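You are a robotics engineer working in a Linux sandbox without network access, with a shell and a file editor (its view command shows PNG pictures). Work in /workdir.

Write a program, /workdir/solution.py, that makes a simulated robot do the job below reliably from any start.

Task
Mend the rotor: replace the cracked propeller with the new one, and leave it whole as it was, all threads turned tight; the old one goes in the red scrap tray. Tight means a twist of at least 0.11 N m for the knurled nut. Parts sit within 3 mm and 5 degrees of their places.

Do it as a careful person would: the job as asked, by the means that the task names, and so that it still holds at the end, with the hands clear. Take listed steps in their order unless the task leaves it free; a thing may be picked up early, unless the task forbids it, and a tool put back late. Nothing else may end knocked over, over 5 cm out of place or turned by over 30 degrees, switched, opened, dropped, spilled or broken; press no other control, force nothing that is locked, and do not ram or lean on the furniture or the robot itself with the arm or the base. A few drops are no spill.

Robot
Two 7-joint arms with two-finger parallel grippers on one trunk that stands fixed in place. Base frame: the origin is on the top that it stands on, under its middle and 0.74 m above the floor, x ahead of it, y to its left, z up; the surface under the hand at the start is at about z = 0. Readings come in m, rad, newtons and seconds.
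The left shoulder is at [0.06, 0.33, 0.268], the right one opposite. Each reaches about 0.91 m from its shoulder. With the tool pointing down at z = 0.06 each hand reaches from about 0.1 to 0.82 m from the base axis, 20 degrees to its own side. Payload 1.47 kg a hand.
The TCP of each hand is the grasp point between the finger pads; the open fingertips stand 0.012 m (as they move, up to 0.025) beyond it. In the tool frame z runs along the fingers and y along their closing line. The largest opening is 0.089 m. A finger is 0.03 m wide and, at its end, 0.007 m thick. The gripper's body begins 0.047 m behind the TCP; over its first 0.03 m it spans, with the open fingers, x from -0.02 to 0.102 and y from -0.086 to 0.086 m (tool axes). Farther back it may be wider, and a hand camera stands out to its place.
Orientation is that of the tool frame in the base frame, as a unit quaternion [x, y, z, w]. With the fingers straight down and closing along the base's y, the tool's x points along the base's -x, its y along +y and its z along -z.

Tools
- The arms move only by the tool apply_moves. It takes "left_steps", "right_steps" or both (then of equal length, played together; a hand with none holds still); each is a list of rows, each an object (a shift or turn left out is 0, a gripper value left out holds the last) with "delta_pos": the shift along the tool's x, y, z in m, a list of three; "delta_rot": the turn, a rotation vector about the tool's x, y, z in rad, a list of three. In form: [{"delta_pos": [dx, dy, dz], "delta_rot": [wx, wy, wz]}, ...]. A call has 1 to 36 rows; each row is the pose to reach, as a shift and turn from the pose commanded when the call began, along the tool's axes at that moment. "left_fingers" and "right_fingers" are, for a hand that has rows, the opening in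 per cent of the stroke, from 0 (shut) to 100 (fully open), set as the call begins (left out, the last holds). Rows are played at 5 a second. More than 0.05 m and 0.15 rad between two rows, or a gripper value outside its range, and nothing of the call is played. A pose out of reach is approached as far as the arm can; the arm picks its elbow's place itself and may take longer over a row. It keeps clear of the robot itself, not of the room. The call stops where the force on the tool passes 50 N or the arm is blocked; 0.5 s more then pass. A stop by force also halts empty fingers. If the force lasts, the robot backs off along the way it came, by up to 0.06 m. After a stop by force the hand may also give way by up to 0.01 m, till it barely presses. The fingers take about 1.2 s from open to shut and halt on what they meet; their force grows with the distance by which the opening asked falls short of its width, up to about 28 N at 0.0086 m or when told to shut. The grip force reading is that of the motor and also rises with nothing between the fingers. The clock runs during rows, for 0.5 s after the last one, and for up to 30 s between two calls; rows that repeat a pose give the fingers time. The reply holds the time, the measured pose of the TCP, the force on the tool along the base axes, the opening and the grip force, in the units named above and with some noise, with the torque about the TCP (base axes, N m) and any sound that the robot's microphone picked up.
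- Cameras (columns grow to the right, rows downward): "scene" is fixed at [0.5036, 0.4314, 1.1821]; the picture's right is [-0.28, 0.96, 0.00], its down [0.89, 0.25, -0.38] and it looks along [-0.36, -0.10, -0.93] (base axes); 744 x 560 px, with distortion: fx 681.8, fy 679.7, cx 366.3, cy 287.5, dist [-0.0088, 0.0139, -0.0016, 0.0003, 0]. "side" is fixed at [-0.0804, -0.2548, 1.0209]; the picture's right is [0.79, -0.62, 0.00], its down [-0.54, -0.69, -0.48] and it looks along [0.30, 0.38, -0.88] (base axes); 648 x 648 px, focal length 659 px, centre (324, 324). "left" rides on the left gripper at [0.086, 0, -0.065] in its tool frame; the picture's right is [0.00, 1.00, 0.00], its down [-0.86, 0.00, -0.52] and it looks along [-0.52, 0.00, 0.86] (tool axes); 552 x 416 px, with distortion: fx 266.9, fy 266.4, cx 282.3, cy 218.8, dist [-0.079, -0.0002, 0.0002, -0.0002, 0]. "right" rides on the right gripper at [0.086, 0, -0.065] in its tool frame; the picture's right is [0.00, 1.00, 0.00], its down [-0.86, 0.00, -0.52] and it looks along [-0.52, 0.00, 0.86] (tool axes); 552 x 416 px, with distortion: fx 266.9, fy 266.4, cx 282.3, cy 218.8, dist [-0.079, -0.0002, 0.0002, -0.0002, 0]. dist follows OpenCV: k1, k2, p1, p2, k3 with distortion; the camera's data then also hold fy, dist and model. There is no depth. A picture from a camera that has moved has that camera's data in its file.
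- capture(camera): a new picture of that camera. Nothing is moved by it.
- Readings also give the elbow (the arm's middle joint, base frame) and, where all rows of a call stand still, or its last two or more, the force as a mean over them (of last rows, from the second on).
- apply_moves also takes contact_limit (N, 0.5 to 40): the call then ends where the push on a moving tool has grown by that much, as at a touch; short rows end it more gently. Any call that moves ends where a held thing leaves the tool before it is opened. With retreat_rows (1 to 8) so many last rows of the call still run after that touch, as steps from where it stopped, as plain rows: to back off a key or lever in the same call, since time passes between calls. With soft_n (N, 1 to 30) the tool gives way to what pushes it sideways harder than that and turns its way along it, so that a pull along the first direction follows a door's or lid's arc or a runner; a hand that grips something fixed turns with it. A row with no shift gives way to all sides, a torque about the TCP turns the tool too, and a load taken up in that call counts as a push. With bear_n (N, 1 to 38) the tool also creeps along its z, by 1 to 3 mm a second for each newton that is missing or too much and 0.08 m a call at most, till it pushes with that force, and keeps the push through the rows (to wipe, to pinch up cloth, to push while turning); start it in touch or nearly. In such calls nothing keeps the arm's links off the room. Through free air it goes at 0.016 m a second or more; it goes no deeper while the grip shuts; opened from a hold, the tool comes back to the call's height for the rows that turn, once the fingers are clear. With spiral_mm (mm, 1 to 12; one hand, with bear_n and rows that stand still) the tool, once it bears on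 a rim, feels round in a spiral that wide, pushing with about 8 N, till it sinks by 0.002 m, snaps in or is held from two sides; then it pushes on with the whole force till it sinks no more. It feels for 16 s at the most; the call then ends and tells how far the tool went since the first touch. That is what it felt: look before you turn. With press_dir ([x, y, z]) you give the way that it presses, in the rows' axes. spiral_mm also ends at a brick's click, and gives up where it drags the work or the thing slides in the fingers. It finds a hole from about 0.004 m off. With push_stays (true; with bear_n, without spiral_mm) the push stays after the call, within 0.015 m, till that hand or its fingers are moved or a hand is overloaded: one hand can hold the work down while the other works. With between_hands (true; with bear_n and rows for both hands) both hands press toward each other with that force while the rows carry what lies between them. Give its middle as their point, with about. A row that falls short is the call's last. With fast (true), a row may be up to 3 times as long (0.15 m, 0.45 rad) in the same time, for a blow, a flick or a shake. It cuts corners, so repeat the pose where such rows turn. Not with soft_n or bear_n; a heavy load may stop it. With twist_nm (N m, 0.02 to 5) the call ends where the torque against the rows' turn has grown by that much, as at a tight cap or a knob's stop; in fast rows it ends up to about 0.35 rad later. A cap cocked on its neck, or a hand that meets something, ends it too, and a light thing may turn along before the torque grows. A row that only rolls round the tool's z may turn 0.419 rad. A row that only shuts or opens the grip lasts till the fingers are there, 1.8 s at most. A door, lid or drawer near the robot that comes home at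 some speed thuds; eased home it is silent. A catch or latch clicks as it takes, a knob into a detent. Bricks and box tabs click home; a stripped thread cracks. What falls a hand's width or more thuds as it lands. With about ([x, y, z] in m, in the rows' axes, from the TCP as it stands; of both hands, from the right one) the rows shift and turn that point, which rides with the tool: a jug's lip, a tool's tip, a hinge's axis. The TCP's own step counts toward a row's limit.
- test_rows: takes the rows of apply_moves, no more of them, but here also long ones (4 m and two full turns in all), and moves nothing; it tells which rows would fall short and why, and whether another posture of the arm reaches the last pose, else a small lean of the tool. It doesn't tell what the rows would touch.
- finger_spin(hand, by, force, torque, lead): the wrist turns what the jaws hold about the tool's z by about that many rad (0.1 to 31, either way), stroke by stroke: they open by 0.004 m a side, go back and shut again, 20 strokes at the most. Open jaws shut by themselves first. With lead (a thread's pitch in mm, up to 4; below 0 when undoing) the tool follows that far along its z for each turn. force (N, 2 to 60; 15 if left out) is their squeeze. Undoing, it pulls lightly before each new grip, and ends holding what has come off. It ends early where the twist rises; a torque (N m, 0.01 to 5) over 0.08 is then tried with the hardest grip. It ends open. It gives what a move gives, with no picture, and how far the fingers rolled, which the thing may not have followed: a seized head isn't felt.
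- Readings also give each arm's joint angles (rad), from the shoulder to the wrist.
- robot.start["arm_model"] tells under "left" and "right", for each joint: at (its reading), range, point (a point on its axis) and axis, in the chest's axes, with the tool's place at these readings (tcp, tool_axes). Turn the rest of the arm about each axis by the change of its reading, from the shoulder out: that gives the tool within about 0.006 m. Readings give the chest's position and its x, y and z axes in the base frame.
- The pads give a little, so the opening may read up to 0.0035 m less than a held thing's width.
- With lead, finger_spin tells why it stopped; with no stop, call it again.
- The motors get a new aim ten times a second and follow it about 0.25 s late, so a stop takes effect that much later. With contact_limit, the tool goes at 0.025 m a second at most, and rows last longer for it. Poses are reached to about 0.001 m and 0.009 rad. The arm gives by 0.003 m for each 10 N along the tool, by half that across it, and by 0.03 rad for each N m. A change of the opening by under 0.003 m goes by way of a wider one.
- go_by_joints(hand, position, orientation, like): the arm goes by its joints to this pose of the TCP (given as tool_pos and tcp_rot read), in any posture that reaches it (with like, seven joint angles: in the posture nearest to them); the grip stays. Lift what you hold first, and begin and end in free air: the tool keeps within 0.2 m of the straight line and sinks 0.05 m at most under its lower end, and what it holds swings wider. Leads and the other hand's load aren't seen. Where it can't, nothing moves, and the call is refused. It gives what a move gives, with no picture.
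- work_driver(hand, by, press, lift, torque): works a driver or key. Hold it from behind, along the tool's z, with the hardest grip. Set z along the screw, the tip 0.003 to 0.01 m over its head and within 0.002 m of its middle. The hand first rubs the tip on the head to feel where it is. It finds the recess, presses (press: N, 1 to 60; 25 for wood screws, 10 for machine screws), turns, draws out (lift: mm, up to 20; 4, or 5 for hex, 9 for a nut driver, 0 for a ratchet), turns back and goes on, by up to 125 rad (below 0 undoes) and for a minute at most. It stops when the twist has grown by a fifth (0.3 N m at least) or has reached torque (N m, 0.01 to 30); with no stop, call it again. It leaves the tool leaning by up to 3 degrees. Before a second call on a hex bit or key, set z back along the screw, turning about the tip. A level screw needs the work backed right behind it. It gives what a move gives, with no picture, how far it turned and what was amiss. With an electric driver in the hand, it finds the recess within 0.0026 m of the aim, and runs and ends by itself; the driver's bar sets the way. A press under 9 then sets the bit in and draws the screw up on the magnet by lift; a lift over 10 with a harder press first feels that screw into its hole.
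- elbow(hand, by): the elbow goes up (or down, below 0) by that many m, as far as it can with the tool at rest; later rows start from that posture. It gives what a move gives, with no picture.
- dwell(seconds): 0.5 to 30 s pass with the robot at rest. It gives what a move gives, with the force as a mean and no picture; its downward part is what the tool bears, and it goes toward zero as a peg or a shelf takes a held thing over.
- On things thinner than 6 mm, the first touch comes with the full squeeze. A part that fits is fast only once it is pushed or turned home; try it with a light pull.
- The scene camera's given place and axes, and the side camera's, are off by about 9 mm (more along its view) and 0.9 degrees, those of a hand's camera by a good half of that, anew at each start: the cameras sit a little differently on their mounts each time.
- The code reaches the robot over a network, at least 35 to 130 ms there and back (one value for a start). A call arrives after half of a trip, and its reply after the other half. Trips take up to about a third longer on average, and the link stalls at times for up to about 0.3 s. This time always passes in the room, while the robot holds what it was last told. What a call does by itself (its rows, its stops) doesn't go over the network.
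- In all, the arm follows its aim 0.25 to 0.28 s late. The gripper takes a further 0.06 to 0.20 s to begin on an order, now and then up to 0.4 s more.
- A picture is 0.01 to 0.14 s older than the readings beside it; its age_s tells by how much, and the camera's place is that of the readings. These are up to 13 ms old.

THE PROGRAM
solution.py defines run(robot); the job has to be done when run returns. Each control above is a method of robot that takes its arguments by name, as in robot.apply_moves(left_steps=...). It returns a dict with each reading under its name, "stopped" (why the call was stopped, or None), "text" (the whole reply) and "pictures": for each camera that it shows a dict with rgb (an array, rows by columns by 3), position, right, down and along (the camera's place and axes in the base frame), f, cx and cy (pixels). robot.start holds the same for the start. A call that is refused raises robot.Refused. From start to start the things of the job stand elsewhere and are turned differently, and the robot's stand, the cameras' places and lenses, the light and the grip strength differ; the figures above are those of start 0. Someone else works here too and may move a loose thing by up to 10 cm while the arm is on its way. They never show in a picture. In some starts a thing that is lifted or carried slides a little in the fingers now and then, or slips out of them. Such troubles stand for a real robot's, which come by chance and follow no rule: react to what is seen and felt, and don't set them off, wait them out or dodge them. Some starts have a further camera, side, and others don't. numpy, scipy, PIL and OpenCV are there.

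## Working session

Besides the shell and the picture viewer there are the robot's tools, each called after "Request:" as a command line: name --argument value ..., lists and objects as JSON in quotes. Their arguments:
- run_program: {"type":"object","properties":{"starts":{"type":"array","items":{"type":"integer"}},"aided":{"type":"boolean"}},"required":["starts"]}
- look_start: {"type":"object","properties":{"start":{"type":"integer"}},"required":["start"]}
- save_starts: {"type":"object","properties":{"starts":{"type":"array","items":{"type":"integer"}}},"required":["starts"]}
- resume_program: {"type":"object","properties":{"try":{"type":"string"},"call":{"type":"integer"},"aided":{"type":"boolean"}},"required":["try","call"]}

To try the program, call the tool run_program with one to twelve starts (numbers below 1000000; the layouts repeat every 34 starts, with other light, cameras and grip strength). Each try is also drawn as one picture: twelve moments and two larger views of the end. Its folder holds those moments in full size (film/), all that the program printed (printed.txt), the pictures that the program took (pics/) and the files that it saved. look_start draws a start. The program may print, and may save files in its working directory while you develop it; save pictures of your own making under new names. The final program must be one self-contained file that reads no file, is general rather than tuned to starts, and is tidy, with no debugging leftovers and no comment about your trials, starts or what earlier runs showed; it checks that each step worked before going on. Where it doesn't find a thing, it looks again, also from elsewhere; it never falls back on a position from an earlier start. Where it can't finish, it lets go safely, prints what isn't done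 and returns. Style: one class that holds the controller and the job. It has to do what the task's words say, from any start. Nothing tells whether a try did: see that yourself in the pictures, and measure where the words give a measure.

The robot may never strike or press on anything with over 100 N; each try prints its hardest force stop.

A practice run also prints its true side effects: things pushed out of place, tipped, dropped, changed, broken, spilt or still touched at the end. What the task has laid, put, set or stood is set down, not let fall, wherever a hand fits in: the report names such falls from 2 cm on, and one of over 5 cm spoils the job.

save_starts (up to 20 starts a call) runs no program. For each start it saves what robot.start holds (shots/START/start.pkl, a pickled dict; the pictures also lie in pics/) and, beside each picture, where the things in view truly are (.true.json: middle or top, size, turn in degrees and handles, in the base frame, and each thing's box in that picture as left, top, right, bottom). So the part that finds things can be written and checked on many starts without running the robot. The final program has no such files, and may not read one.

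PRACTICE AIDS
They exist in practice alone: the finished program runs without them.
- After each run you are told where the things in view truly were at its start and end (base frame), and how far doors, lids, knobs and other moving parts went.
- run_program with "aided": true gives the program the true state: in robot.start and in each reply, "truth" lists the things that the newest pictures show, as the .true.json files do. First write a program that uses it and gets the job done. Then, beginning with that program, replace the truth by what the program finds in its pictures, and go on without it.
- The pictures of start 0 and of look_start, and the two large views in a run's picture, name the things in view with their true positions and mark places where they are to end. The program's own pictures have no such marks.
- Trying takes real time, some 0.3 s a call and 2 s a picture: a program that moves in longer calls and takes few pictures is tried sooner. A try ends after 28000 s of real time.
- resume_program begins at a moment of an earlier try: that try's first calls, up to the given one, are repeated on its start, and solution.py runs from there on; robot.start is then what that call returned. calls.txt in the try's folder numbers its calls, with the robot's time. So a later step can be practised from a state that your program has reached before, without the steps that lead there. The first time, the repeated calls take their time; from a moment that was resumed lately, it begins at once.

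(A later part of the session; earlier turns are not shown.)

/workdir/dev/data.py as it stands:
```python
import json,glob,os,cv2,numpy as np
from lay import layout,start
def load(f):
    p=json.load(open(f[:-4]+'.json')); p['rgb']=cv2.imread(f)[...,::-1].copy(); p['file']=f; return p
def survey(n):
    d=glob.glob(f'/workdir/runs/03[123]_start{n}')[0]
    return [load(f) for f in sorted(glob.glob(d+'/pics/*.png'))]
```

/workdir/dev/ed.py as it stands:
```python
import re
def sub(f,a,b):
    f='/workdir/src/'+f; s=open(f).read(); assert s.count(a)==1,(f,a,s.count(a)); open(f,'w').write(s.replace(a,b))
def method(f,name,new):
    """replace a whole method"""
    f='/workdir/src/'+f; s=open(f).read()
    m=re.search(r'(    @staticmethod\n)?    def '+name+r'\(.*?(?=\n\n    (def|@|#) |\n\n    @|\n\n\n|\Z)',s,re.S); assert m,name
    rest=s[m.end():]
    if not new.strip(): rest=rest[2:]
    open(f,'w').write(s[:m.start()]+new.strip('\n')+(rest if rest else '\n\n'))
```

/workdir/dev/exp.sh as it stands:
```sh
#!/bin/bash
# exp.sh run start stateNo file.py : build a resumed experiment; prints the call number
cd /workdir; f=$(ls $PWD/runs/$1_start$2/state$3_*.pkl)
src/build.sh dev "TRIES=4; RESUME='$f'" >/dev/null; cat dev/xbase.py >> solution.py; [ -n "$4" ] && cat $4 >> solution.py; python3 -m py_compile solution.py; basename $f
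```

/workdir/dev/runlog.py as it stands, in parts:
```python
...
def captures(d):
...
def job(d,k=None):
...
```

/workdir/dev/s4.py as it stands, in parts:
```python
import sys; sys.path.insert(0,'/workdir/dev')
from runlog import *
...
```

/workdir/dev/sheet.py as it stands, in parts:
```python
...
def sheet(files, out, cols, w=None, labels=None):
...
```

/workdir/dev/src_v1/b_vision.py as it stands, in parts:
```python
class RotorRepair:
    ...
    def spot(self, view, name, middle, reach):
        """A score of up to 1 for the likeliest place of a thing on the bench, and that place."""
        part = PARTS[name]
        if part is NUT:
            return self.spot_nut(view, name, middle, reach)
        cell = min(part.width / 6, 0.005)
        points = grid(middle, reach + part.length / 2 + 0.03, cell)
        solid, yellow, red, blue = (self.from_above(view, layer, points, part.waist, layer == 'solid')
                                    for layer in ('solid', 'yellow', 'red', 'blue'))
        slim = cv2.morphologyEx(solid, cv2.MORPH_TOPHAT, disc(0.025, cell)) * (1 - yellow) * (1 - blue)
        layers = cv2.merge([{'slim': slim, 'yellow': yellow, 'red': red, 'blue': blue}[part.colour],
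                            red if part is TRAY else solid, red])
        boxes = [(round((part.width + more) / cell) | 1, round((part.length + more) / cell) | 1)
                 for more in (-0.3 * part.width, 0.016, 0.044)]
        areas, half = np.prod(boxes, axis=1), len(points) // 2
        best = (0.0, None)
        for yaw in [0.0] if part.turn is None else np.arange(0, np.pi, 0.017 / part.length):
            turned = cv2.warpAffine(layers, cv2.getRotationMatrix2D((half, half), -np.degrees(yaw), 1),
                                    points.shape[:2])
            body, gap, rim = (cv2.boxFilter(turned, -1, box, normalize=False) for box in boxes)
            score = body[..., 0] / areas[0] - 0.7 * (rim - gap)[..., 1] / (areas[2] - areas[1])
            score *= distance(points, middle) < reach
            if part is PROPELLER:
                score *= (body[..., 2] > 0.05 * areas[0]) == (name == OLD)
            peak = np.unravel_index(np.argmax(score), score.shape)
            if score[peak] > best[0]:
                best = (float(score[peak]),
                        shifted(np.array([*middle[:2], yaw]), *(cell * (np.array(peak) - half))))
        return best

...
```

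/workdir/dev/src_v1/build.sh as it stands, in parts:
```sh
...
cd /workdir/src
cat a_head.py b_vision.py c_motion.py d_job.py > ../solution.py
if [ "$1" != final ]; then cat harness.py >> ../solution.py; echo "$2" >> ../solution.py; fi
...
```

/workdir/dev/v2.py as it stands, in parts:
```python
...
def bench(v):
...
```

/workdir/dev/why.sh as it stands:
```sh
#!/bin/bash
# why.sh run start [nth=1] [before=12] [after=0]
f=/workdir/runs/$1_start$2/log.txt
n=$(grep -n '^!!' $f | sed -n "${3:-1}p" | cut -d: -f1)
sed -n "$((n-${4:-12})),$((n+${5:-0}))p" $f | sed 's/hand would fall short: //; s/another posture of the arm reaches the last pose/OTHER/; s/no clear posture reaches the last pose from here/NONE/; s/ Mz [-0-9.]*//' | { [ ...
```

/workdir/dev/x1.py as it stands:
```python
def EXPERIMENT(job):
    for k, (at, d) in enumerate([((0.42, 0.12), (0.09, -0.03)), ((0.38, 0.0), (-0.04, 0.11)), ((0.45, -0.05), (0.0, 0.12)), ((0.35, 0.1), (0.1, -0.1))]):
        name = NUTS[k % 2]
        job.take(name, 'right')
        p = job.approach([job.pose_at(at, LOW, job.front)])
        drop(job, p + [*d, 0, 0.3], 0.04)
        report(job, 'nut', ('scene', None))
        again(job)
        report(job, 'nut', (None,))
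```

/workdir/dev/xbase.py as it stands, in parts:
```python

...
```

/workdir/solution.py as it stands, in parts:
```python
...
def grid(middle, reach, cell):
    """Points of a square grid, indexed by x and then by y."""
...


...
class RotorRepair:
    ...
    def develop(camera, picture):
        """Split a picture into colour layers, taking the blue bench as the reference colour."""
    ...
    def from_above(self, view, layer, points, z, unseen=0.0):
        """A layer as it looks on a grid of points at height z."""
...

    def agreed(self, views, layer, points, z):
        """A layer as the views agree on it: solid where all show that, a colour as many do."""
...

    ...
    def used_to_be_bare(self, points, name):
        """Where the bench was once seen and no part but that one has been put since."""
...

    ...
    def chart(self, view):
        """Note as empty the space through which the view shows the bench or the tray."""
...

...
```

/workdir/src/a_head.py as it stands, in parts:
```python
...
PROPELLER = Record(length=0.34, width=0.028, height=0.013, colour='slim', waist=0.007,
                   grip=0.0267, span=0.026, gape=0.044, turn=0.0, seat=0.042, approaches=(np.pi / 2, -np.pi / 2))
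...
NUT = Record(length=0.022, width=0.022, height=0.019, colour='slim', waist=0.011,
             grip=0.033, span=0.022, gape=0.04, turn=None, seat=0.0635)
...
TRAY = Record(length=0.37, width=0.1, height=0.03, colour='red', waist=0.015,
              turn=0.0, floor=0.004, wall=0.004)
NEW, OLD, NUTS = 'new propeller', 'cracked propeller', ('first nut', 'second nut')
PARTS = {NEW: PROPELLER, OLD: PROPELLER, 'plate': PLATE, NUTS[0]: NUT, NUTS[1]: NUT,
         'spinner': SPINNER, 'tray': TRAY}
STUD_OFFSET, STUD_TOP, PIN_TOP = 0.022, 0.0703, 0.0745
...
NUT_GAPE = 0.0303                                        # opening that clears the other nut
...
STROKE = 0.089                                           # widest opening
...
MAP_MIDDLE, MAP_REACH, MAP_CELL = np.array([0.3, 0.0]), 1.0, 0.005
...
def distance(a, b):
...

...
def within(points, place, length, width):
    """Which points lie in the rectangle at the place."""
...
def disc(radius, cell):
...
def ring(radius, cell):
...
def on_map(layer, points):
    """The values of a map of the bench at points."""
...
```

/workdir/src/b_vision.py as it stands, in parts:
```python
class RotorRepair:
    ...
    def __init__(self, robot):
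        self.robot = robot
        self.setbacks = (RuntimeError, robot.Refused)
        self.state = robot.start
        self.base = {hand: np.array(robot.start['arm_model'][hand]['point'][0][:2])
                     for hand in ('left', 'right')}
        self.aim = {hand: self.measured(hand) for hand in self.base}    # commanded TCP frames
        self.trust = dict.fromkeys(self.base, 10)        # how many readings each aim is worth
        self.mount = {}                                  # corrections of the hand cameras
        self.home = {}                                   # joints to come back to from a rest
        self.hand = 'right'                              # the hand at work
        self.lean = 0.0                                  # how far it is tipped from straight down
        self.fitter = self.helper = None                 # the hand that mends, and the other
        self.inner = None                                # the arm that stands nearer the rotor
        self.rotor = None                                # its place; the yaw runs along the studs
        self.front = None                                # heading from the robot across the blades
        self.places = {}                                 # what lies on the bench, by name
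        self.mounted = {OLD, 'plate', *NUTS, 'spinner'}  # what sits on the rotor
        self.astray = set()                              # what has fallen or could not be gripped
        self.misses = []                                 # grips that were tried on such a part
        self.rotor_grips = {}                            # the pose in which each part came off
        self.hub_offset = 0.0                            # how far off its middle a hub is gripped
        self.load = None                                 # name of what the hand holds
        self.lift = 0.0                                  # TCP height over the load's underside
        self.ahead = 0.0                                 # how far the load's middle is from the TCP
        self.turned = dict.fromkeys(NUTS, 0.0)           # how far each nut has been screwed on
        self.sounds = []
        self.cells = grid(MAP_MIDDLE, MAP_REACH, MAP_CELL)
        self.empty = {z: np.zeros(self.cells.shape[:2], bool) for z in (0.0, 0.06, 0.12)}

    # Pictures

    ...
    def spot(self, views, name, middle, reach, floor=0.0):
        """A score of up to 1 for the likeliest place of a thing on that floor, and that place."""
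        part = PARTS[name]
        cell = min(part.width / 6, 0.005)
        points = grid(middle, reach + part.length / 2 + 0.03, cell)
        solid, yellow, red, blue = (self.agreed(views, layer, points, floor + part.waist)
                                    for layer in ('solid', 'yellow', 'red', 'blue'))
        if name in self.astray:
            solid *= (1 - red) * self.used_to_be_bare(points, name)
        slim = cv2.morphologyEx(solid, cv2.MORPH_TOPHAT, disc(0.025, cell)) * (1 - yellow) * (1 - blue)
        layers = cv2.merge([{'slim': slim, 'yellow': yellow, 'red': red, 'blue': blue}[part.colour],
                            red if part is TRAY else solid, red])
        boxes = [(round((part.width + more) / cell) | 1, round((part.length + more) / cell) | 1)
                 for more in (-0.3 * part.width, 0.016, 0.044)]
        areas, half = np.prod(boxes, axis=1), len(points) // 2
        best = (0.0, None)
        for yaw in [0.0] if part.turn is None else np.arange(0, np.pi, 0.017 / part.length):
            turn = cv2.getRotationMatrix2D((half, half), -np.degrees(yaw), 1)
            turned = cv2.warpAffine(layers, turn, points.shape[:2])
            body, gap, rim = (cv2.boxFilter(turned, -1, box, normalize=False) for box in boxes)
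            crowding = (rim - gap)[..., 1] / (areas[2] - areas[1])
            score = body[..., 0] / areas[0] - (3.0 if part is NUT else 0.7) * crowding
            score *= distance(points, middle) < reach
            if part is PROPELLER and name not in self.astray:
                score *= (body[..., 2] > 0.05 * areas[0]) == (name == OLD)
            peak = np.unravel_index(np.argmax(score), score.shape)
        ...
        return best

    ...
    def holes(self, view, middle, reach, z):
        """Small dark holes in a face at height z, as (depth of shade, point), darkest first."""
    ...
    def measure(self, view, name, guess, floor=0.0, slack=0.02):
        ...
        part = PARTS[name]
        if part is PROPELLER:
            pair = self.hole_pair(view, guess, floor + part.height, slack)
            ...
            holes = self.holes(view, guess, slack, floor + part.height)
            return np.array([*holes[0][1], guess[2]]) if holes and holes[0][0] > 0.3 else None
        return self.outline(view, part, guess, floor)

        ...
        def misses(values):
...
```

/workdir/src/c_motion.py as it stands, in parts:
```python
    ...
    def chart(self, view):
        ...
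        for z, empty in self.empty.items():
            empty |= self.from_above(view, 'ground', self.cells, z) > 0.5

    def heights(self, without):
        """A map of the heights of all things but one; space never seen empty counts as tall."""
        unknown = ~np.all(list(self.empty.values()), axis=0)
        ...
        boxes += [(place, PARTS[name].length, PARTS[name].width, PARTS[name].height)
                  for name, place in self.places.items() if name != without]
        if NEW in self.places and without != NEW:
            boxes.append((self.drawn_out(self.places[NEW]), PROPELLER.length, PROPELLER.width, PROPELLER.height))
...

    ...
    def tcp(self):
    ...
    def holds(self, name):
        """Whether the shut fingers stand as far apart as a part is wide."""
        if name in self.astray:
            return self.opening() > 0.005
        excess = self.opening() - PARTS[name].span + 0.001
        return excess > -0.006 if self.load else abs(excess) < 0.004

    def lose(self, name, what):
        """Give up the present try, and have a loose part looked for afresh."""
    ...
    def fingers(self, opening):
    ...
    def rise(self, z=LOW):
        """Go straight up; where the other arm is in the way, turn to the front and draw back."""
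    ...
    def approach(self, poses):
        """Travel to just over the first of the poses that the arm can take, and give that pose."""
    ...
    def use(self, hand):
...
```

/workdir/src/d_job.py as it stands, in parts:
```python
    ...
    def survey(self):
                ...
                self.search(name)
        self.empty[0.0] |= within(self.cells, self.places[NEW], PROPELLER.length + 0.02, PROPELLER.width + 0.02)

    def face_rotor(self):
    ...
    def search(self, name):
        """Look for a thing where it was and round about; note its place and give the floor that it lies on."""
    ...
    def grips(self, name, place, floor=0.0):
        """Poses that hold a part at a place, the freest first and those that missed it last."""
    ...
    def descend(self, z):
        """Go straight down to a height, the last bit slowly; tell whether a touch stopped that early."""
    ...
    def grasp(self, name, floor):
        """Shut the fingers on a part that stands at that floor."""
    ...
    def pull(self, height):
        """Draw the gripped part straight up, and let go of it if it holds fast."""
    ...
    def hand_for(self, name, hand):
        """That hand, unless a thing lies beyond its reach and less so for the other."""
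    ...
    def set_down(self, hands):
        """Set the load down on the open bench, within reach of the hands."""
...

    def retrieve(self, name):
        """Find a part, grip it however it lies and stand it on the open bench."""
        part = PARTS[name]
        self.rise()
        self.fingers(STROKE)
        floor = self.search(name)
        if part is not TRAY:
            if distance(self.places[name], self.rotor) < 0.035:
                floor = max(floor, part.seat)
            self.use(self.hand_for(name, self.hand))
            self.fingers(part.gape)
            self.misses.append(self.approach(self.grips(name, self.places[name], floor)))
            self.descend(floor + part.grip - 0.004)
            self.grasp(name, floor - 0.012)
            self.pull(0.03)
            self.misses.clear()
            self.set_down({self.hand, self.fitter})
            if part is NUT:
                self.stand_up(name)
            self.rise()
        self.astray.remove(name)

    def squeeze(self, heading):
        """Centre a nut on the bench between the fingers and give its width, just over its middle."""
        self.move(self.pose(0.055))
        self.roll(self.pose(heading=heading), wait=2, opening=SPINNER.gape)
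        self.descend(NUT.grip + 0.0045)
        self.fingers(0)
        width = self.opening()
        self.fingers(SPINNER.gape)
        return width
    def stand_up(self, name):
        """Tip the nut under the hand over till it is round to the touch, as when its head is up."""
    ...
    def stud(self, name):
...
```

```bash
cd /workdir; python3 - <<'E'
import re,glob,numpy as np
for f in sorted(glob.glob('runs/04[02]_*/log.txt')):
    L=open(f).read().split('\n'); out=[]
    for i,l in enumerate(L):
        if l.startswith('>> fit'): nm=l[7:]
        if l.startswith('>> screw'): nm=None
        if l.startswith('   offset') and nm in('plate','new propeller'):
            lift=float(l.split()[-1]); zs=[]
            for k in L[i+2:i+6]:
                m=re.search(r'\} \[(.*?)\] psi.*F \[(.*?)\]',k)
                if m: zs.append('%.1f%s'%(1000*(float(m.group(1).split(',')[2])-lift-(0.055 if nm=='plate' else 0.042)),'s' if 'spiral' in k else ''))
                if "'f'" in k: break
            out.append(nm[:3]+' '+' '.join(zs))
    print(f[5:-8],' | '.join(out))
E
```

```text
040_start11 new 28.1 0.5s -1.9 | pla 0.0 0.0
040_start12 new -0.0 -0.0 | pla -0.1 -0.1
040_start13 new 28.3 0.2s 0.2 | pla 15.4 -0.1s -0.1
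040_start14 new -0.0 -0.0 | pla 15.2 -0.2s -6.5
040_start17 new 28.4 -0.0s -0.0 | pla 15.4 -0.1s -0.1
040_start18 new 13.0 0.1s 0.1 | pla 14.6 -0.4s -0.5
040_start19 new 0.1 0.1 | pla 14.8 -0.3s -6.4
040_start2 new 28.4 0.2s -0.0 | pla 14.9 0.2s 0.2
040_start20 new 28.4 0.0s 0.0 | pla 15.3 0.1s 0.0
040_start21 new 27.8 0.1s -3.7 | pla 15.1 -0.8s -6.9
040_start26 new -0.1 -0.1 | pla 15.2 -0.4s -0.5
040_start8 new 28.4 0.0s -2.6 | pla 15.3 -0.0s -0.1
042_start22 new 11.5 0.1s -3.5 | pla 0.3 0.0
042_start24 
042_start25 new 0.1 0.1 | pla 14.6 -1.1s -1.1
042_start28 new 28.7 0.3s 0.2 | pla -0.0 -0.0
042_start30 new 0.2 0.2 | pla 0.1 0.1
042_start31 new -0.1 -0.1 | pla 14.4 -0.7s -6.7
042_start32 new 0.3 0.3 | pla 14.9 0.1s 0.1
042_start41 new 32.7 4.1s 38.7 | new 0.3 0.3 | pla 18.5 2.9s 37.3
042_start43 new 0.1 -0.3 | pla 0.1 0.1
042_start49 new 28.1 0.2s 1.1 | pla 15.5 0.3s 0.2
042_start57 new 28.3 0.3s 0.2 | pla 14.2 -0.6s -0.5
042_start61 new 0.3 0.3 | pla 7.4 1.0s -1.7
```

```bash
cd /workdir; python3 - <<'E'
import sys; sys.path.insert(0,'/workdir/dev')
from ed import sub, method
sub('b_vision.py',"if holes and holes[0][0] > 0.3 else None","if holes else None")
E
dev/exp.sh 040 8 07 dev/x1.py
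```

```text
state07_213.pkl
```

Request:
resume_program --try "040_start8" --call 213 --aided true

```text
start 8: the program ran to its end; ended at 794 s after 246 calls; force stops 0; side effects: none; picture: runs/045_start8/film.png
truly, at the start (base frame, m): new propeller middle [0.243, -0.012, 0.007], turned -175.0 degrees; clamp plate middle [0.245, 0.3, 0.059], turned -90.0 degrees; spinner middle [0.245, 0.3, 0.091], turned -90.0 degrees; cracked propeller middle [0.245, 0.3, 0.049], turned -90.0 degrees; red scrap tray top [0.281, 0.692, 0.004], turned -103.0 degrees; rotor leaflet middle [0.552, 0.308, 0.133], turned -79.0 degrees
truly, at the end (base frame, m): new propeller middle [0.243, -0.012, 0.007], turned -177.0 degrees; clamp plate middle [0.245, 0.3, 0.059], turned -90.0 degrees; knurled nut middle [0.181, 0.08, 0.01], turned -54.0 degrees; knurled nut middle [0.383, 0.019, 0.011], turned -15.0 degrees; spinner middle [0.359, 0.16, 0.028], turned -120.0 degrees; cracked propeller middle [0.245, 0.3, 0.049], turned -90.0 degrees; red scrap tray top [0.281, 0.692, 0.004], turned -103.0 degrees; rotor leaflet middle [0.552, 0.308, 0.133], turned -79.0 degrees; scrap tray middle [0.281, 0.692, 0.015], turned -103.0 degrees
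nut [([0.454, 0.114, 0.01], -88.0, 0), ([0.301, 0.079, 0.01], -19.0, 0)]
nut [([0.181, 0.08, 0.01], -54.0, 0), ([0.301, 0.079, 0.01], -19.0, 0)]
nut [([0.181, 0.08, 0.01], -54.0, 0), ([0.381, 0.02, 0.011], -15.0, 90), ([0.382, 0.019, 0.011], -15.0, 90)]
  setback the second nut is not between the fingers
  setback the second nut is not between the fingers
  setback the second nut is not between the fingers
  setback the second nut is not between the fingers
calls 459 sim 794 real 407 cpu 17
```

```bash
cd /workdir; grep -n '^>>\|= s\|^!!' runs/045_start8/log.txt | cut -c1-170 | head -70; W=200 dev/why.sh 045 8 1 12
```

```text
1:>> pick_up first nut right
2:>> use right
16:>> grasp first nut 0.0000
21:   = sight_load -> [ 0.0017 -0.0002]
31:>> recover
32:>> retrieve first nut
44:   = spot [right,right,right,right] first nut [0.51 0.09] 0.2500 0.0000 -> [0.8614,[0.455  0.1157 0.    ]]
45:   = search first nut -> 0.0000
46:>> use right
56:>> grasp first nut -0.0120
59:>> set_down {'right'}
66:>> lower 0.0000
70:>> stand_up first nut
77:   = squeeze 1.5673 -> 0.0221
84:   = squeeze -0.0035 -> 0.0220
88:>> pick_up second nut right
89:>> use right
101:>> grasp second nut 0.0000
106:   = sight_load -> [0.0003 0.0001]
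115:>> recover
116:>> retrieve second nut
128:   = spot [right,right,right,right] second nut [0.34 0.11] 0.2500 0.0000 -> [0.5880,[0.3033 0.253  0.    ]]
142:   = spot [right,right,right,right] second nut [0.59   0.1091] 0.2500 0.0000 -> [0.5856,[0.7367 0.2851 0.    ]]
156:   = spot [right,right,right,right] second nut [0.3409 0.36  ] 0.2500 0.0000 -> [0.6672,[0.3006 0.2537 0.    ]]
157:   = search second nut -> 0.0000
158:>> use right
168:>> grasp second nut -0.0120
171:!! grasp: RuntimeError the second nut is not between the fingers
172:>> recover
173:>> retrieve second nut
187:   = spot [right,right,right,right] second nut [0.3006 0.2537] 0.2500 0.0000 -> [0.6989,[0.3006 0.2537 0.    ]]
188:   = search second nut -> 0.0000
189:>> use right
200:>> grasp second nut -0.0120
203:!! grasp: RuntimeError the second nut is not between the fingers
204:>> recover
205:>> retrieve second nut
221:   = spot [right,right,right,right] second nut [0.3006 0.2537] 0.2500 0.0000 -> [0.7024,[0.3006 0.2537 0.    ]]
222:   = search second nut -> 0.0000
223:>> use right
232:>> grasp second nut -0.0120
235:!! grasp: RuntimeError the second nut is not between the fingers
236:>> recover
237:>> retrieve second nut
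252:   = spot [right,right,right,right] second nut [0.3006 0.2537] 0.2500 0.0000 -> [0.6837,[0.3006 0.2537 0.    ]]
253:   = search second nut -> 0.0000
254:>> use right
262:>> grasp second nut -0.0120
265:!! grasp: RuntimeError the second nut is not between the fingers
#357 t=620 R n=5 {'f': 44.94} [0.2933, 0.2449, 0.3196] psi -157.4 F [-0.6, -0.2, -0.1] op 0.0401
#359 t=622 R n=1  [0.3004, 0.2471, 0.3199] psi -157.4 F [-0.3, 0.8, 0.1] op 0.0401
#360 t=624 R n=6  [0.3011, 0.2472, 0.2895] psi 156.0 F [-0.1, 0.1, 0.5] op 0.0401
#361 t=625 R n=6  [0.301, 0.2471, 0.2589] psi 109.5 F [0.1, -0.6, 0.1] op 0.0401
#362 t=627 R n=6  [0.3005, 0.2461, 0.2306] psi 62.9 F [0.0, 0.0, 0.1] op 0.0401
#363 t=629 R n=6  [0.3002, 0.2464, 0.1987] psi 16.6 F [0.4, -1.0, -0.5] op 0.0401
#364 t=631 R n=6  [0.301, 0.2458, 0.1693] psi -30.1 F [0.8, 0.2, -0.1] op 0.0401
#365 t=632 R n=3  [0.3088, 0.2484, 0.1703] psi -30.0 F [-0.3, -0.5, 0.1] op 0.0401
#366 t=638 R n=5 {'cl': 5} [0.3048, 0.2502, 0.0593] psi -30.0 F [-0.6, -0.7, 1.5] op 0.0401 ['row 5: touch']
>> grasp second nut -0.0120
#367 t=640 R n=5 {'f': 0.0} [0.3045, 0.2492, 0.0588] psi -30.0 F [0.2, -0.2, 0.1] op 0.0
#368 t=642 R n=5 {'f': 44.94} [0.3044, 0.2492, 0.0593] psi -30.0 F [-0.5, -0.8, 1.3] op 0.04
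!! grasp: RuntimeError the second nut is not between the fingers
```

```bash
cd /workdir; cat > dev/v4.py <<'E'
import sys; sys.path.insert(0,'/workdir/dev')
from runlog import *
import solution as S, cv2
def caps(d):
    """captures of a resumed run: the last pictures in its folder"""
    fs=sorted(glob.glob(d+'/pics/*.png'),key=lambda f:int(f.split('/')[-1].split('_')[0]))
    c=[(int(m.group(1)),m.group(2)) for m in re.finditer(r'^#(\d+) capture (\w+)',open(d+'/log.txt').read(),re.M)]
    return [(n,cam,f) for (n,cam),f in zip(c,fs[-len(c):])]
def searches(d):
    """(name, middle, files of its views) for each look_down_on"""
    C={n:f for n,cam,f in caps(d)}; out=[]; last=[]
    for l in open(d+'/log.txt'):
        m=re.match(r'#(\d+) capture',l)
        if m: last.append(C[int(m.group(1))]); new=True
        m=re.match(r'   = spot \[((?:\w+,)+\w+)\] (.*?) \[(.*?)\]',l)
        if m and new: out.append((m.group(2),np.array(m.group(3).split(),float),last[-len(m.group(1).split(',')):])); new=False
    return out
def top(a): return (np.clip(a,0,1)[::-1,::-1]*255).astype(np.uint8)
E
python3 - <<'E'
import sys; sys.path.insert(0,'/workdir/dev')
from v4 import *
from sheet import sheet
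j=job('/workdir/runs/040_start8',7); name,mid,fs=searches('/workdir/runs/045_start8')[1]
vs=[j.develop('right',load(f)) for f in fs]
for v in vs: j.chart(v)
pts=S.grid(mid,0.28,0.0015); h=j.agreed(vs,'solid',pts,0.011); bare=j.used_to_be_bare(pts,name)
im=cv2.merge([top(h),top(h*bare),top(1.0-bare)//2])
sheet(fs+[im,cv2.merge([top(j.from_above(vs[0],'solid',pts,0.011))]*3)],'/tmp/a.png',3,w=480)
E
```

```text
(no output)
```

View /tmp/a.png

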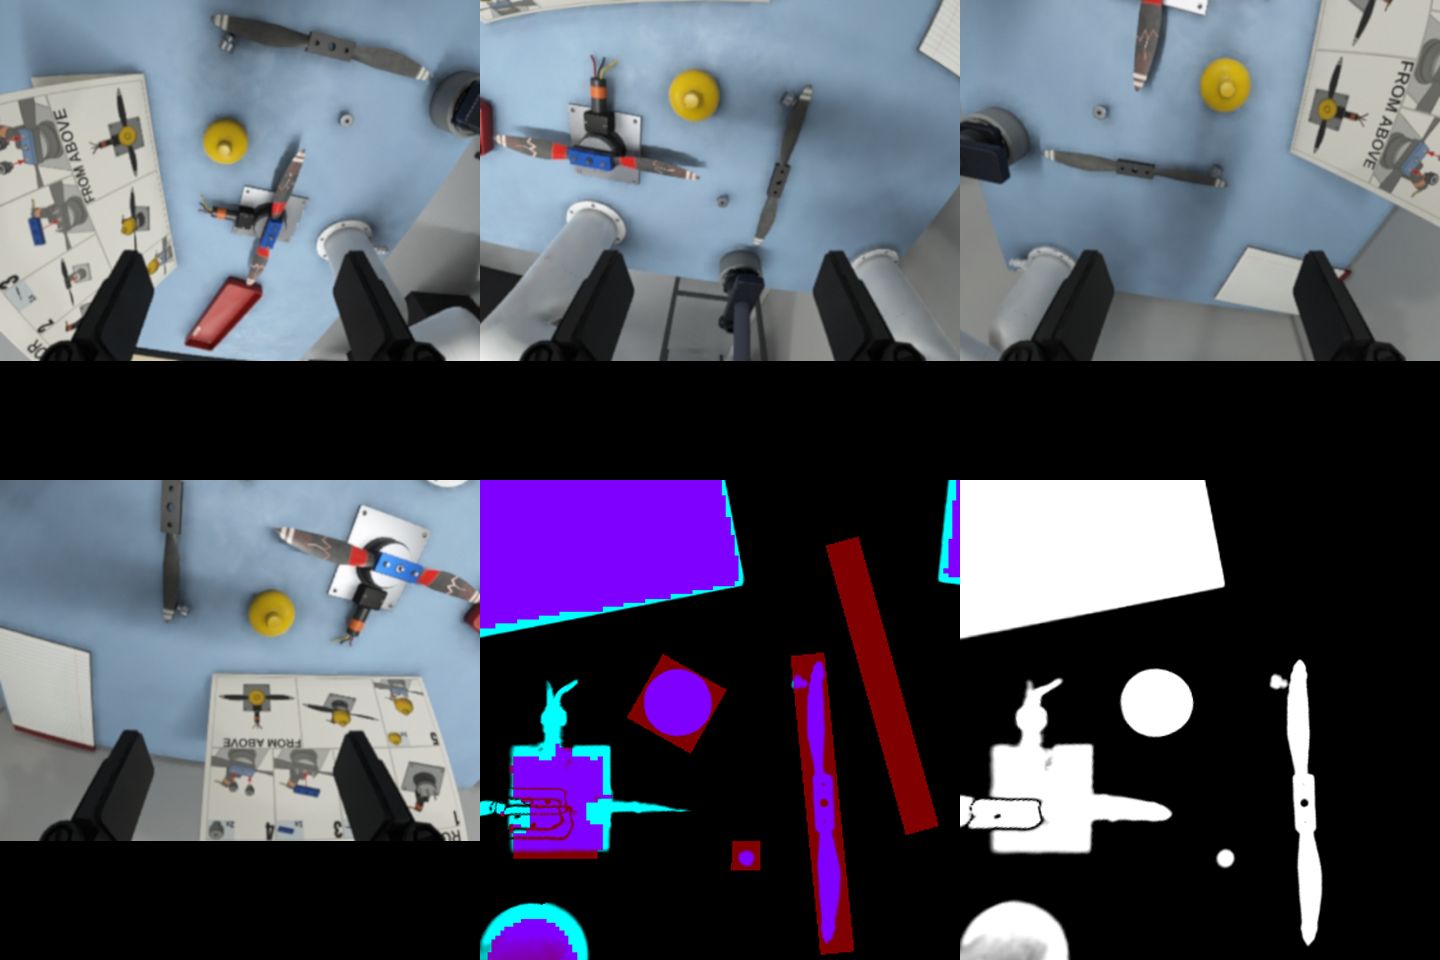

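```bash
cd /workdir; cat > /tmp/p3.py <<'E'
import sys; sys.path.insert(0,'/workdir/dev')
from ed import sub, method
A,B,C,D='a_head.py','b_vision.py','c_motion.py','d_job.py'
sub(B,'''for z in (0.0, 0.06, 0.12)}
''','''for z in (0.0, 0.06, 0.12)}
        self.bare = np.zeros(self.cells.shape[:2])       # where a checked camera once saw the bench
''')
sub(B,'''            solid *= (1 - red) * self.used_to_be_bare(points, name)
''','''            solid *= (1 - red) * (1 - yellow) * (1 - blue) * self.novelty(points, name)
''')
sub(B,'''            if part is PROPELLER and name not in self.astray:''','''            if part is PROPELLER:''')
method(B,'used_to_be_bare','''
    def novelty(self, points, name):
        """How much it counts that something lies at points: most where the bench used to be bare."""
        novelty = on_map(self.bare, points)
        for other in self.places.keys() & set(NUTS) - {name}:
            novelty[distance(points, self.places[other]) < 0.015] = 0
        return np.maximum(novelty, 0.15 if name in NUTS else 0.6)
''')
sub(C,'''self.cells, z) > 0.5
''','''self.cells, z) > 0.5
        if view.camera in self.mount:
            self.bare[self.from_above(view, 'ground', self.cells, NUT.waist) > 0.5] = 1
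''')
sub(D,'''        self.empty[0.0] |= within(self.cells, self.places[NEW], PROPELLER.length + 0.02, PROPELLER.width + 0.02)
''','')
method(D,'retrieve','''
    def retrieve(self, name):
        """Find a part, grip it however it lies and stand it on the open bench."""
        part, gape = PARTS[name], PARTS[name].gape
        self.rise()
        if part is NUT and not self.misses and distance(self.places[name], self.stud(name)) < 0.005:
            floor, gape = PIN_TOP, NUT_GAPE              # it may have dropped back on its stud
        else:
            self.fingers(STROKE)
            floor = self.search(name)
        if part is not TRAY:
            place = self.places[name]
            if distance(place, self.rotor) < 0.035:
                floor = max(floor, part.seat)
            self.use(self.hand_for(name, self.hand))
            self.fingers(gape)
            self.misses.append(self.approach(self.grips(name, place, floor)))
            self.bare[distance(self.cells, place) < 0.015] *= 0.85
            self.descend(floor + part.grip - 0.004)
            if part is NUT and self.tcp()[2] > floor + part.grip + 0.01:
                raise RuntimeError(f'the {name} is hemmed in')
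            self.grasp(name, floor - 0.012)
            self.pull(0.03)
            self.misses.clear()
            self.set_down({self.hand, self.fitter})
            if part is NUT:
                self.stand_up(name)
            self.rise()
        self.astray.remove(name)
''')
E
python3 /tmp/p3.py
cat >> dev/xbase.py <<'E'
def fill_bare(job, d):
    """chart the calibrated views of the earlier try, as that try had no such map"""
    import glob, json
    job.bare[:] = np.load(d)
E
cat > dev/mkbare.py <<'E'
import sys; sys.path.insert(0,'/workdir/dev')
from runlog import *
d,k=sys.argv[1],int(sys.argv[2]); j=job(d,k); call=int(sorted(glob.glob(d+'/state*.pkl'))[k-1].split('_')[-1][:-4])
for c in captures(d):
    if c['call']<=call and c['cam'] in c['mount']: j.chart(j.develop(c['cam'],load(c['file'])))
np.save(f'/workdir/dev/bare_{d.split("/")[-1]}_{k}.npy',j.bare)
E
src/build.sh final; python3 dev/mkbare.py /workdir/runs/040_start8 7; python3 - <<'E'
import sys; sys.path.insert(0,'/workdir/dev')
from v4 import *
from sheet import sheet
j=job('/workdir/runs/040_start8',7); j.bare[:]=np.load('/workdir/dev/bare_040_start8_7.npy'); ims=[]
for name,mid,fs in searches('/workdir/runs/045_start8')[:6]:
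    j.astray={name}
    vs=[j.develop('right',load(f)) for f in fs]
    for v in vs: j.chart(v)
    pts=S.grid(mid,0.28,0.0015); h=j.agreed(vs,'solid',pts,0.011); bare=j.novelty(pts,name)
    for c in('red','yellow','blue'): bare*=1-j.agreed(vs,c,pts,0.011)
    ims.append(cv2.merge([top(h),top(h*bare),top(1.0-bare)//2])); print(j.spot(vs,name,mid,0.25))
sheet(ims,'/tmp/a.png',3,w=480)
E
```

```text
1306 ../solution.py
(0.8667451000213623, array([0.455     , 0.11566667, 0.        ]))
(0.5417049789428711, array([0.362     , 0.30433333, 0.        ]))
(0.3422093200683594, array([ 0.39566667, -0.00456667,  0.        ]))
(0.561541919708252, array([0.23823333, 0.415     , 0.        ]))
(0.5899091243743897, array([0.23826667, 0.41503333, 0.        ]))
(0.5759959411621094, array([0.23826667, 0.41503333, 0.        ]))
```

View /tmp/a.png

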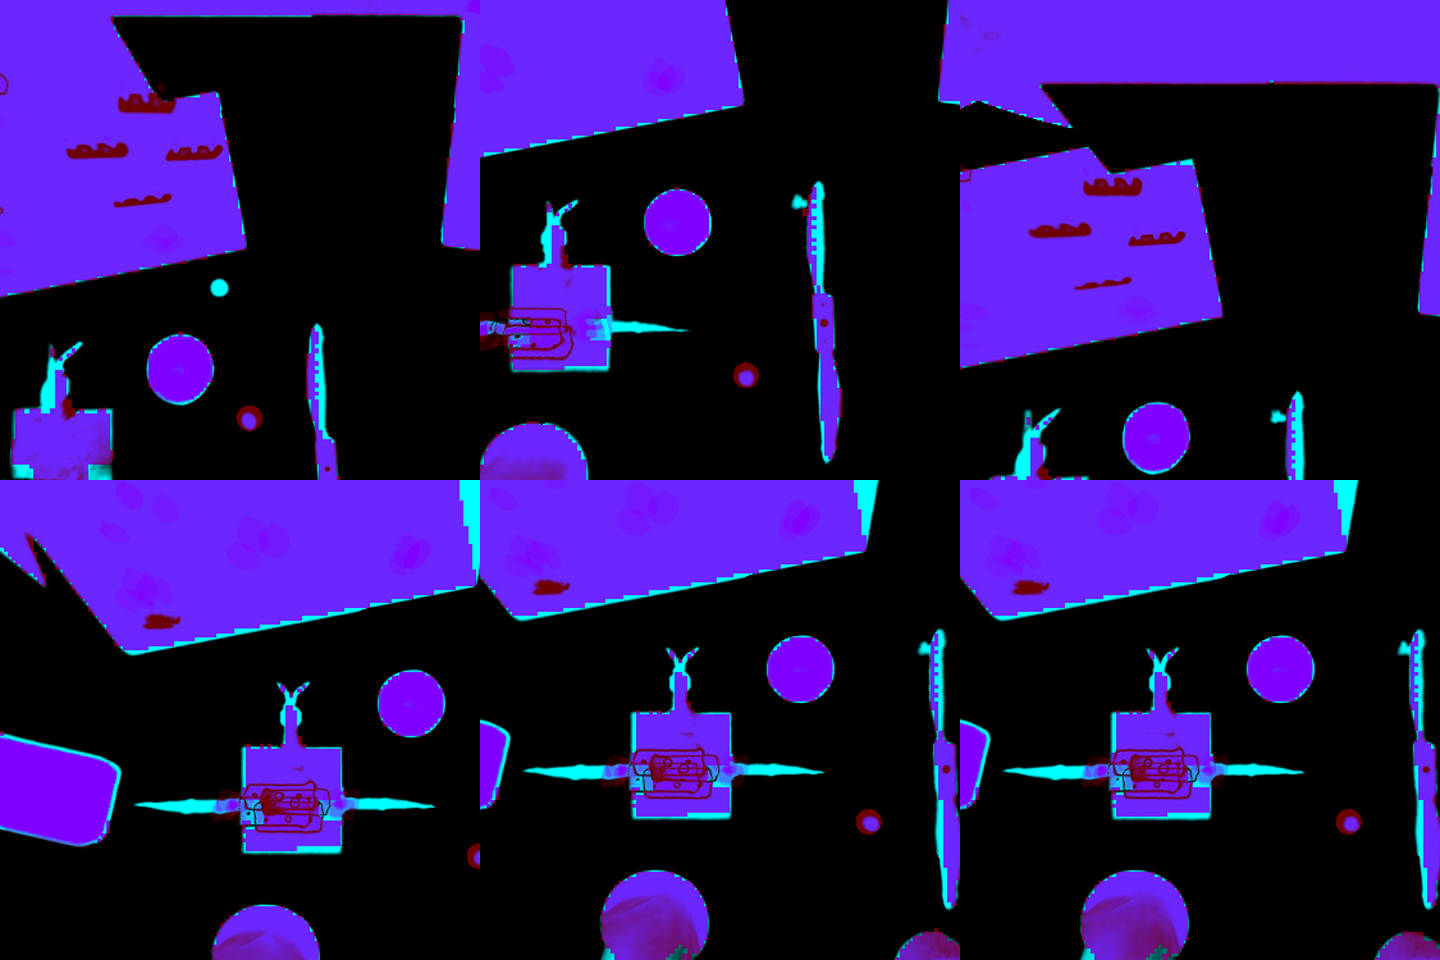

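```bash
cd /workdir; cat > /tmp/p4.py <<'E'
import sys; sys.path.insert(0,'/workdir/dev')
from ed import sub, method
A,B,C,D='a_head.py','b_vision.py','c_motion.py','d_job.py'
sub(B,'''        if name in self.astray:
            solid *= (1 - red) * (1 - yellow) * (1 - blue) * self.novelty(points, name)
''','''        if name in self.astray:
            solid *= (1 - red) * (1 - yellow) * (1 - blue)
            if part is NUT:
                return self.spot_nut(solid, points, name)
            solid *= 0.6 + 0.4 * on_map(self.bare, points)
''')
sub(B,'''            crowding = (rim - gap)[..., 1] / (areas[2] - areas[1])
            score = body[..., 0] / areas[0] - (3.0 if part is NUT else 0.7) * crowding
''','''            score = body[..., 0] / areas[0] - 0.7 * (rim - gap)[..., 1] / (areas[2] - areas[1])
''')
sub(B,"cell = min(part.width / 6, 0.005)","cell = 0.002 if part is NUT else 0.0047")
method(B,'novelty','''
    def spot_nut(self, grey, points, name):
        """A nut is a small blob where the bench used to be bare, with none but known things near it."""
        known = (self.heights(name, OLD) > 0).astype(np.uint8)
        strange = 1 - on_map(cv2.dilate(known, disc(0.015, MAP_CELL)), points)
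        rim = ring(0.024, distance(points[0, 0], points[0, 1]))
        score = (cv2.blur(grey * on_map(self.bare, points), (7, 7)) * (1 - on_map(known, points))
                 - cv2.filter2D(grey * (0.3 + 1.5 * strange), -1, rim / rim.sum()))
        peak = np.unravel_index(np.argmax(score), score.shape)
        return float(score[peak]), np.array([*points[peak], self.front])
''')
sub(C,"def heights(self, without):","def heights(self, *without):")
sub(C,"all things but one; space","all things but those; space")
sub(C,"if name != without]","if name not in without]")
sub(C,"and without != NEW:","and NEW not in without:")
E
python3 /tmp/p4.py; sed -i 's/cell = 0.002 if part is NUT else 0.0047/cell = 0.002 if part is NUT else min(part.width \/ 6, 0.005)/' src/b_vision.py; src/build.sh final; cat > dev/v5.py <<'E'
from v4 import *
from sheet import sheet
j=job('/workdir/runs/040_start8',7); j.bare[:]=np.load('/workdir/dev/bare_040_start8_7.npy'); ims=[]
for name,mid,fs in searches('/workdir/runs/045_start8')[:6]:
    j.astray={name}
    vs=[j.develop('right',load(f)) for f in fs]
    for v in vs: j.chart(v)
    b=j.bare.copy(); out=[]
    for k in range(4):
        s,p=j.spot(vs,name,mid,0.25); out.append((round(s,2),p[:2].round(3).tolist())); j.bare[S.distance(j.cells,p)<0.03]=0
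    j.bare=b; print(out)
E
python3 dev/v5.py
```

```text
1311 ../solution.py
[(1.0, [0.454, 0.114]), (0.73, [0.326, 0.318]), (0.67, [0.292, 0.08]), (0.43, [0.218, 0.216])]
[(0.67, [0.384, 0.018]), (0.62, [0.172, 0.078]), (0.47, [0.342, 0.318]), (0.34, [0.186, 0.248])]
[(0.79, [0.322, 0.319]), (0.66, [0.398, -0.009]), (0.4, [0.68, 0.123]), (0.39, [0.334, -0.013])]
[(0.52, [0.555, 0.086]), (0.44, [0.185, 0.252]), (0.43, [0.171, 0.076]), (0.39, [0.281, 0.502])]
[(0.73, [0.009, 0.384]), (0.67, [0.555, 0.082]), (0.67, [0.593, 0.078]), (0.46, [0.171, 0.076])]
[(0.72, [0.009, 0.384]), (0.67, [0.593, 0.078]), (0.67, [0.555, 0.082]), (0.46, [0.385, 0.018])]
```

```bash
cd /workdir; python3 -c "
import sys,glob; sys.path.insert(0,'dev')
from sheet import sheet
sheet([glob.glob(f'shots/{n}/pics/*scene.png')[0] for n in (1,2,3,5,7,10,13,18,22,26,28,31)],'/tmp/a.png',4,w=420)"
```

```text
(no output)
```

View /tmp/a.png

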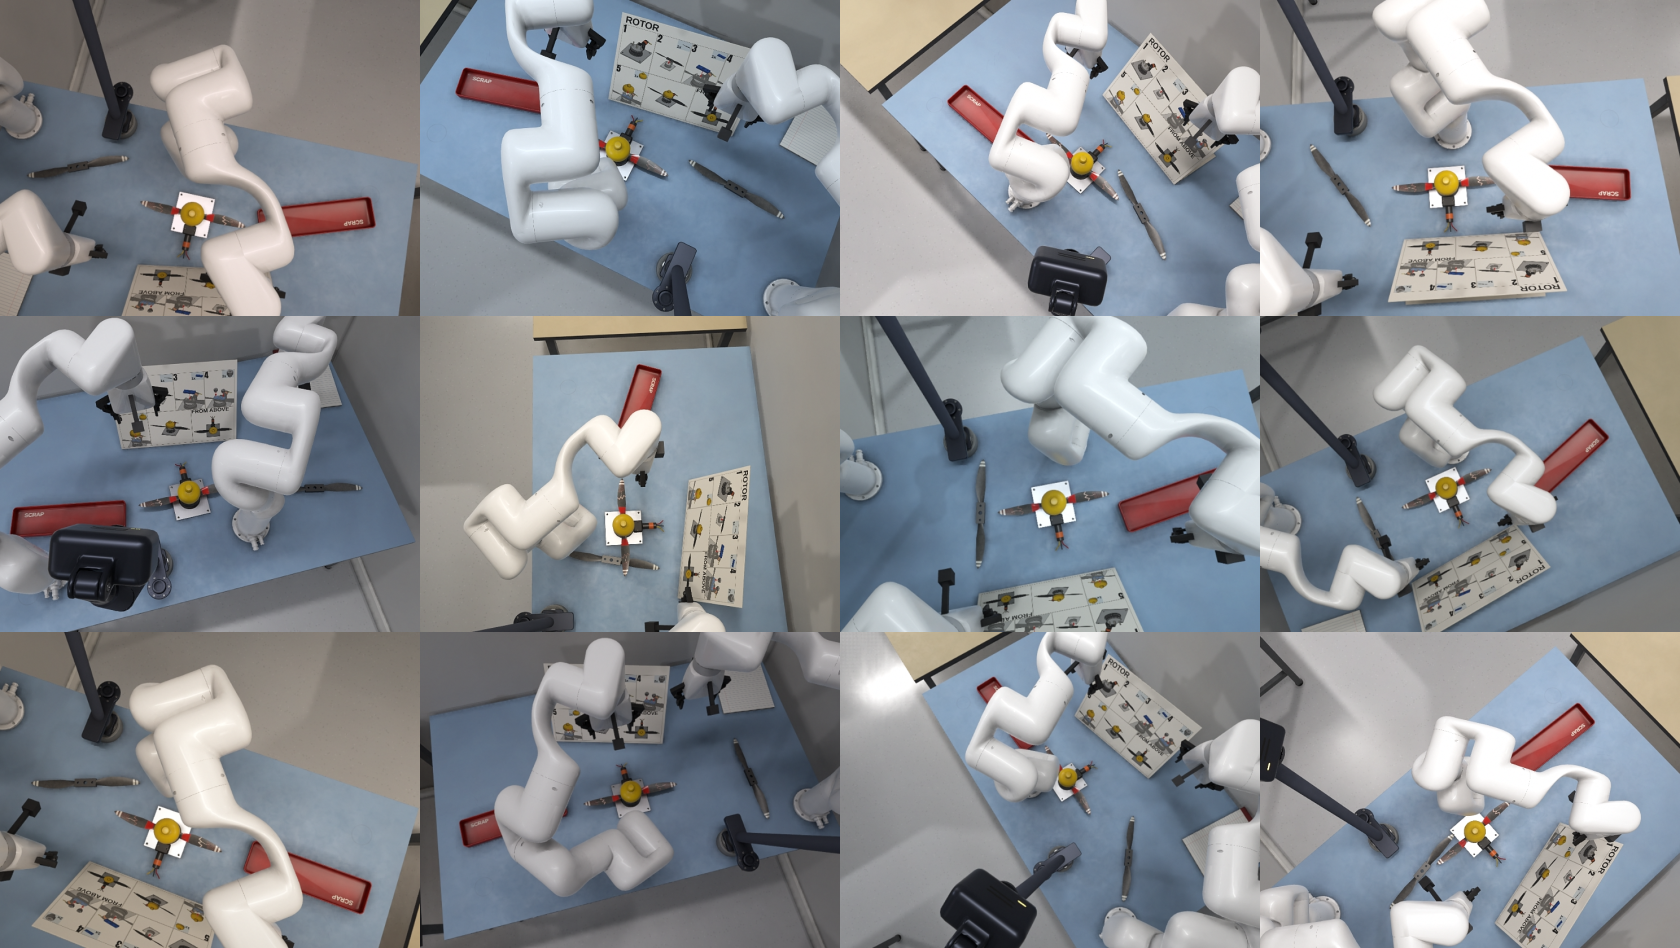

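```bash
cd /workdir; cat > /tmp/p5.py <<'E'
import sys; sys.path.insert(0,'/workdir/dev')
from ed import sub, method
A,B,C,D='a_head.py','b_vision.py','c_motion.py','d_job.py'
sub(B,'''        self.bare = np.zeros(self.cells.shape[:2])       # where a checked camera once saw the bench
''','')
sub(C,'''        if view.camera in self.mount:
            self.bare[self.from_above(view, 'ground', self.cells, NUT.waist) > 0.5] = 1
''','')
sub(D,'''            self.bare[distance(self.cells, place) < 0.015] *= 0.85
''','')
sub(B,'''        cell = 0.002 if part is NUT else min(part.width / 6, 0.005)
''','''        if part is NUT:
            return self.spot_nut(views, name, middle, reach)
        cell = min(part.width / 6, 0.005)
''')
sub(B,'''        if name in self.astray:
            solid *= (1 - red) * (1 - yellow) * (1 - blue)
            if part is NUT:
                return self.spot_nut(solid, points, name)
            solid *= 0.6 + 0.4 * on_map(self.bare, points)
        slim = cv2.morphologyEx(solid, cv2.MORPH_TOPHAT, disc(0.025, cell)) * (1 - yellow) * (1 - blue)
''','''        if name in self.astray:                          # it may lie in the tray or against other things
            solid *= 1 - red
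        slim = cv2.morphologyEx(solid, cv2.MORPH_TOPHAT, disc(0.025, cell)) * (1 - yellow) * (1 - blue)
        if name in self.astray:
            solid *= 1 - 0.8 * self.near_known(points, 0.01, name)
''')
method(B,'spot_nut','''
    def spot_nut(self, views, name, middle, reach):
        """A nut is a small grey blob, off the known things and with no others near it."""
        cell = 0.002
        points = grid(middle, reach + 0.03, cell)
        solid, yellow, red, blue = (self.agreed(views, layer, points, NUT.waist)
                                    for layer in ('solid', 'yellow', 'red', 'blue'))
        grey = solid * (1 - yellow) * (1 - red) * (1 - blue)
        slim = np.sum([cv2.morphologyEx(self.agreed([view], 'solid', points, NUT.waist), cv2.MORPH_TOPHAT,
                                        disc(0.025, cell)) for view in views], axis=0)
        rim = ring(0.024, cell)
        crowding = grey * (1.8 - 1.5 * self.near_known(points, 0.015, name, OLD))
        score = cv2.blur(grey * np.minimum(slim / 2, 1), (7, 7)) - cv2.filter2D(crowding, -1, rim / rim.sum())
        score[self.near_known(points, 0.01, name, OLD, NEW) > 0] = 0
        if NEW in self.places:
            score[within(points, self.places[NEW], PROPELLER.length + 0.01, PROPELLER.width)] = 0
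        for miss in self.misses:
            score[distance(points, miss) < 0.02] *= 0.9
        peak = np.unravel_index(np.argmax(score * (distance(points, middle) < reach)), score.shape)
        return float(score[peak]), np.array([*points[peak], self.front])

    def near_known(self, points, margin, *without):
        """Which points lie on or near a known thing other than those."""
        return on_map(cv2.dilate(np.float32(self.heights(*without) > 0), disc(margin, MAP_CELL)), points)
''')
E
python3 /tmp/p5.py; src/build.sh final; cat > dev/v5.py <<'E'
from v4 import *
from sheet import sheet
j=job('/workdir/runs/040_start8',7); ims=[]
for name,mid,fs in searches('/workdir/runs/045_start8')[:6]:
    j.astray={name}; j.misses=[]
    vs=[j.develop('right',load(f)) for f in fs]
    for v in vs: j.chart(v)
    out=[]
    for k in range(4):
        s,p=j.spot(vs,name,mid,0.25); out.append((round(s,2),p[:2].round(3).tolist())); j.misses+=[p]*30
    print(out)
E
python3 dev/v5.py
```

```text
1322 ../solution.py
[(1.0, [0.454, 0.114]), (0.36, [0.402, -0.008]), (0.34, [0.502, 0.09]), (0.19, [0.32, 0.012])]
[(0.62, [0.384, 0.02]), (0.59, [0.402, -0.008]), (0.44, [0.382, -0.01]), (0.43, [0.264, -0.022])]
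[(0.66, [0.398, -0.009]), (0.63, [0.382, 0.019]), (0.4, [0.374, -0.011]), (0.37, [0.506, 0.087])]
[(0.74, [0.425, 0.488]), (0.49, [0.427, 0.442]), (0.37, [0.421, 0.468]), (0.21, [0.243, 0.478])]
[(0.47, [0.427, 0.442]), (0.42, [0.421, 0.472]), (0.33, [0.385, 0.02]), (0.24, [0.243, 0.478])]
[(0.48, [0.427, 0.442]), (0.43, [0.421, 0.472]), (0.35, [0.385, 0.02]), (0.23, [0.243, 0.478])]
```

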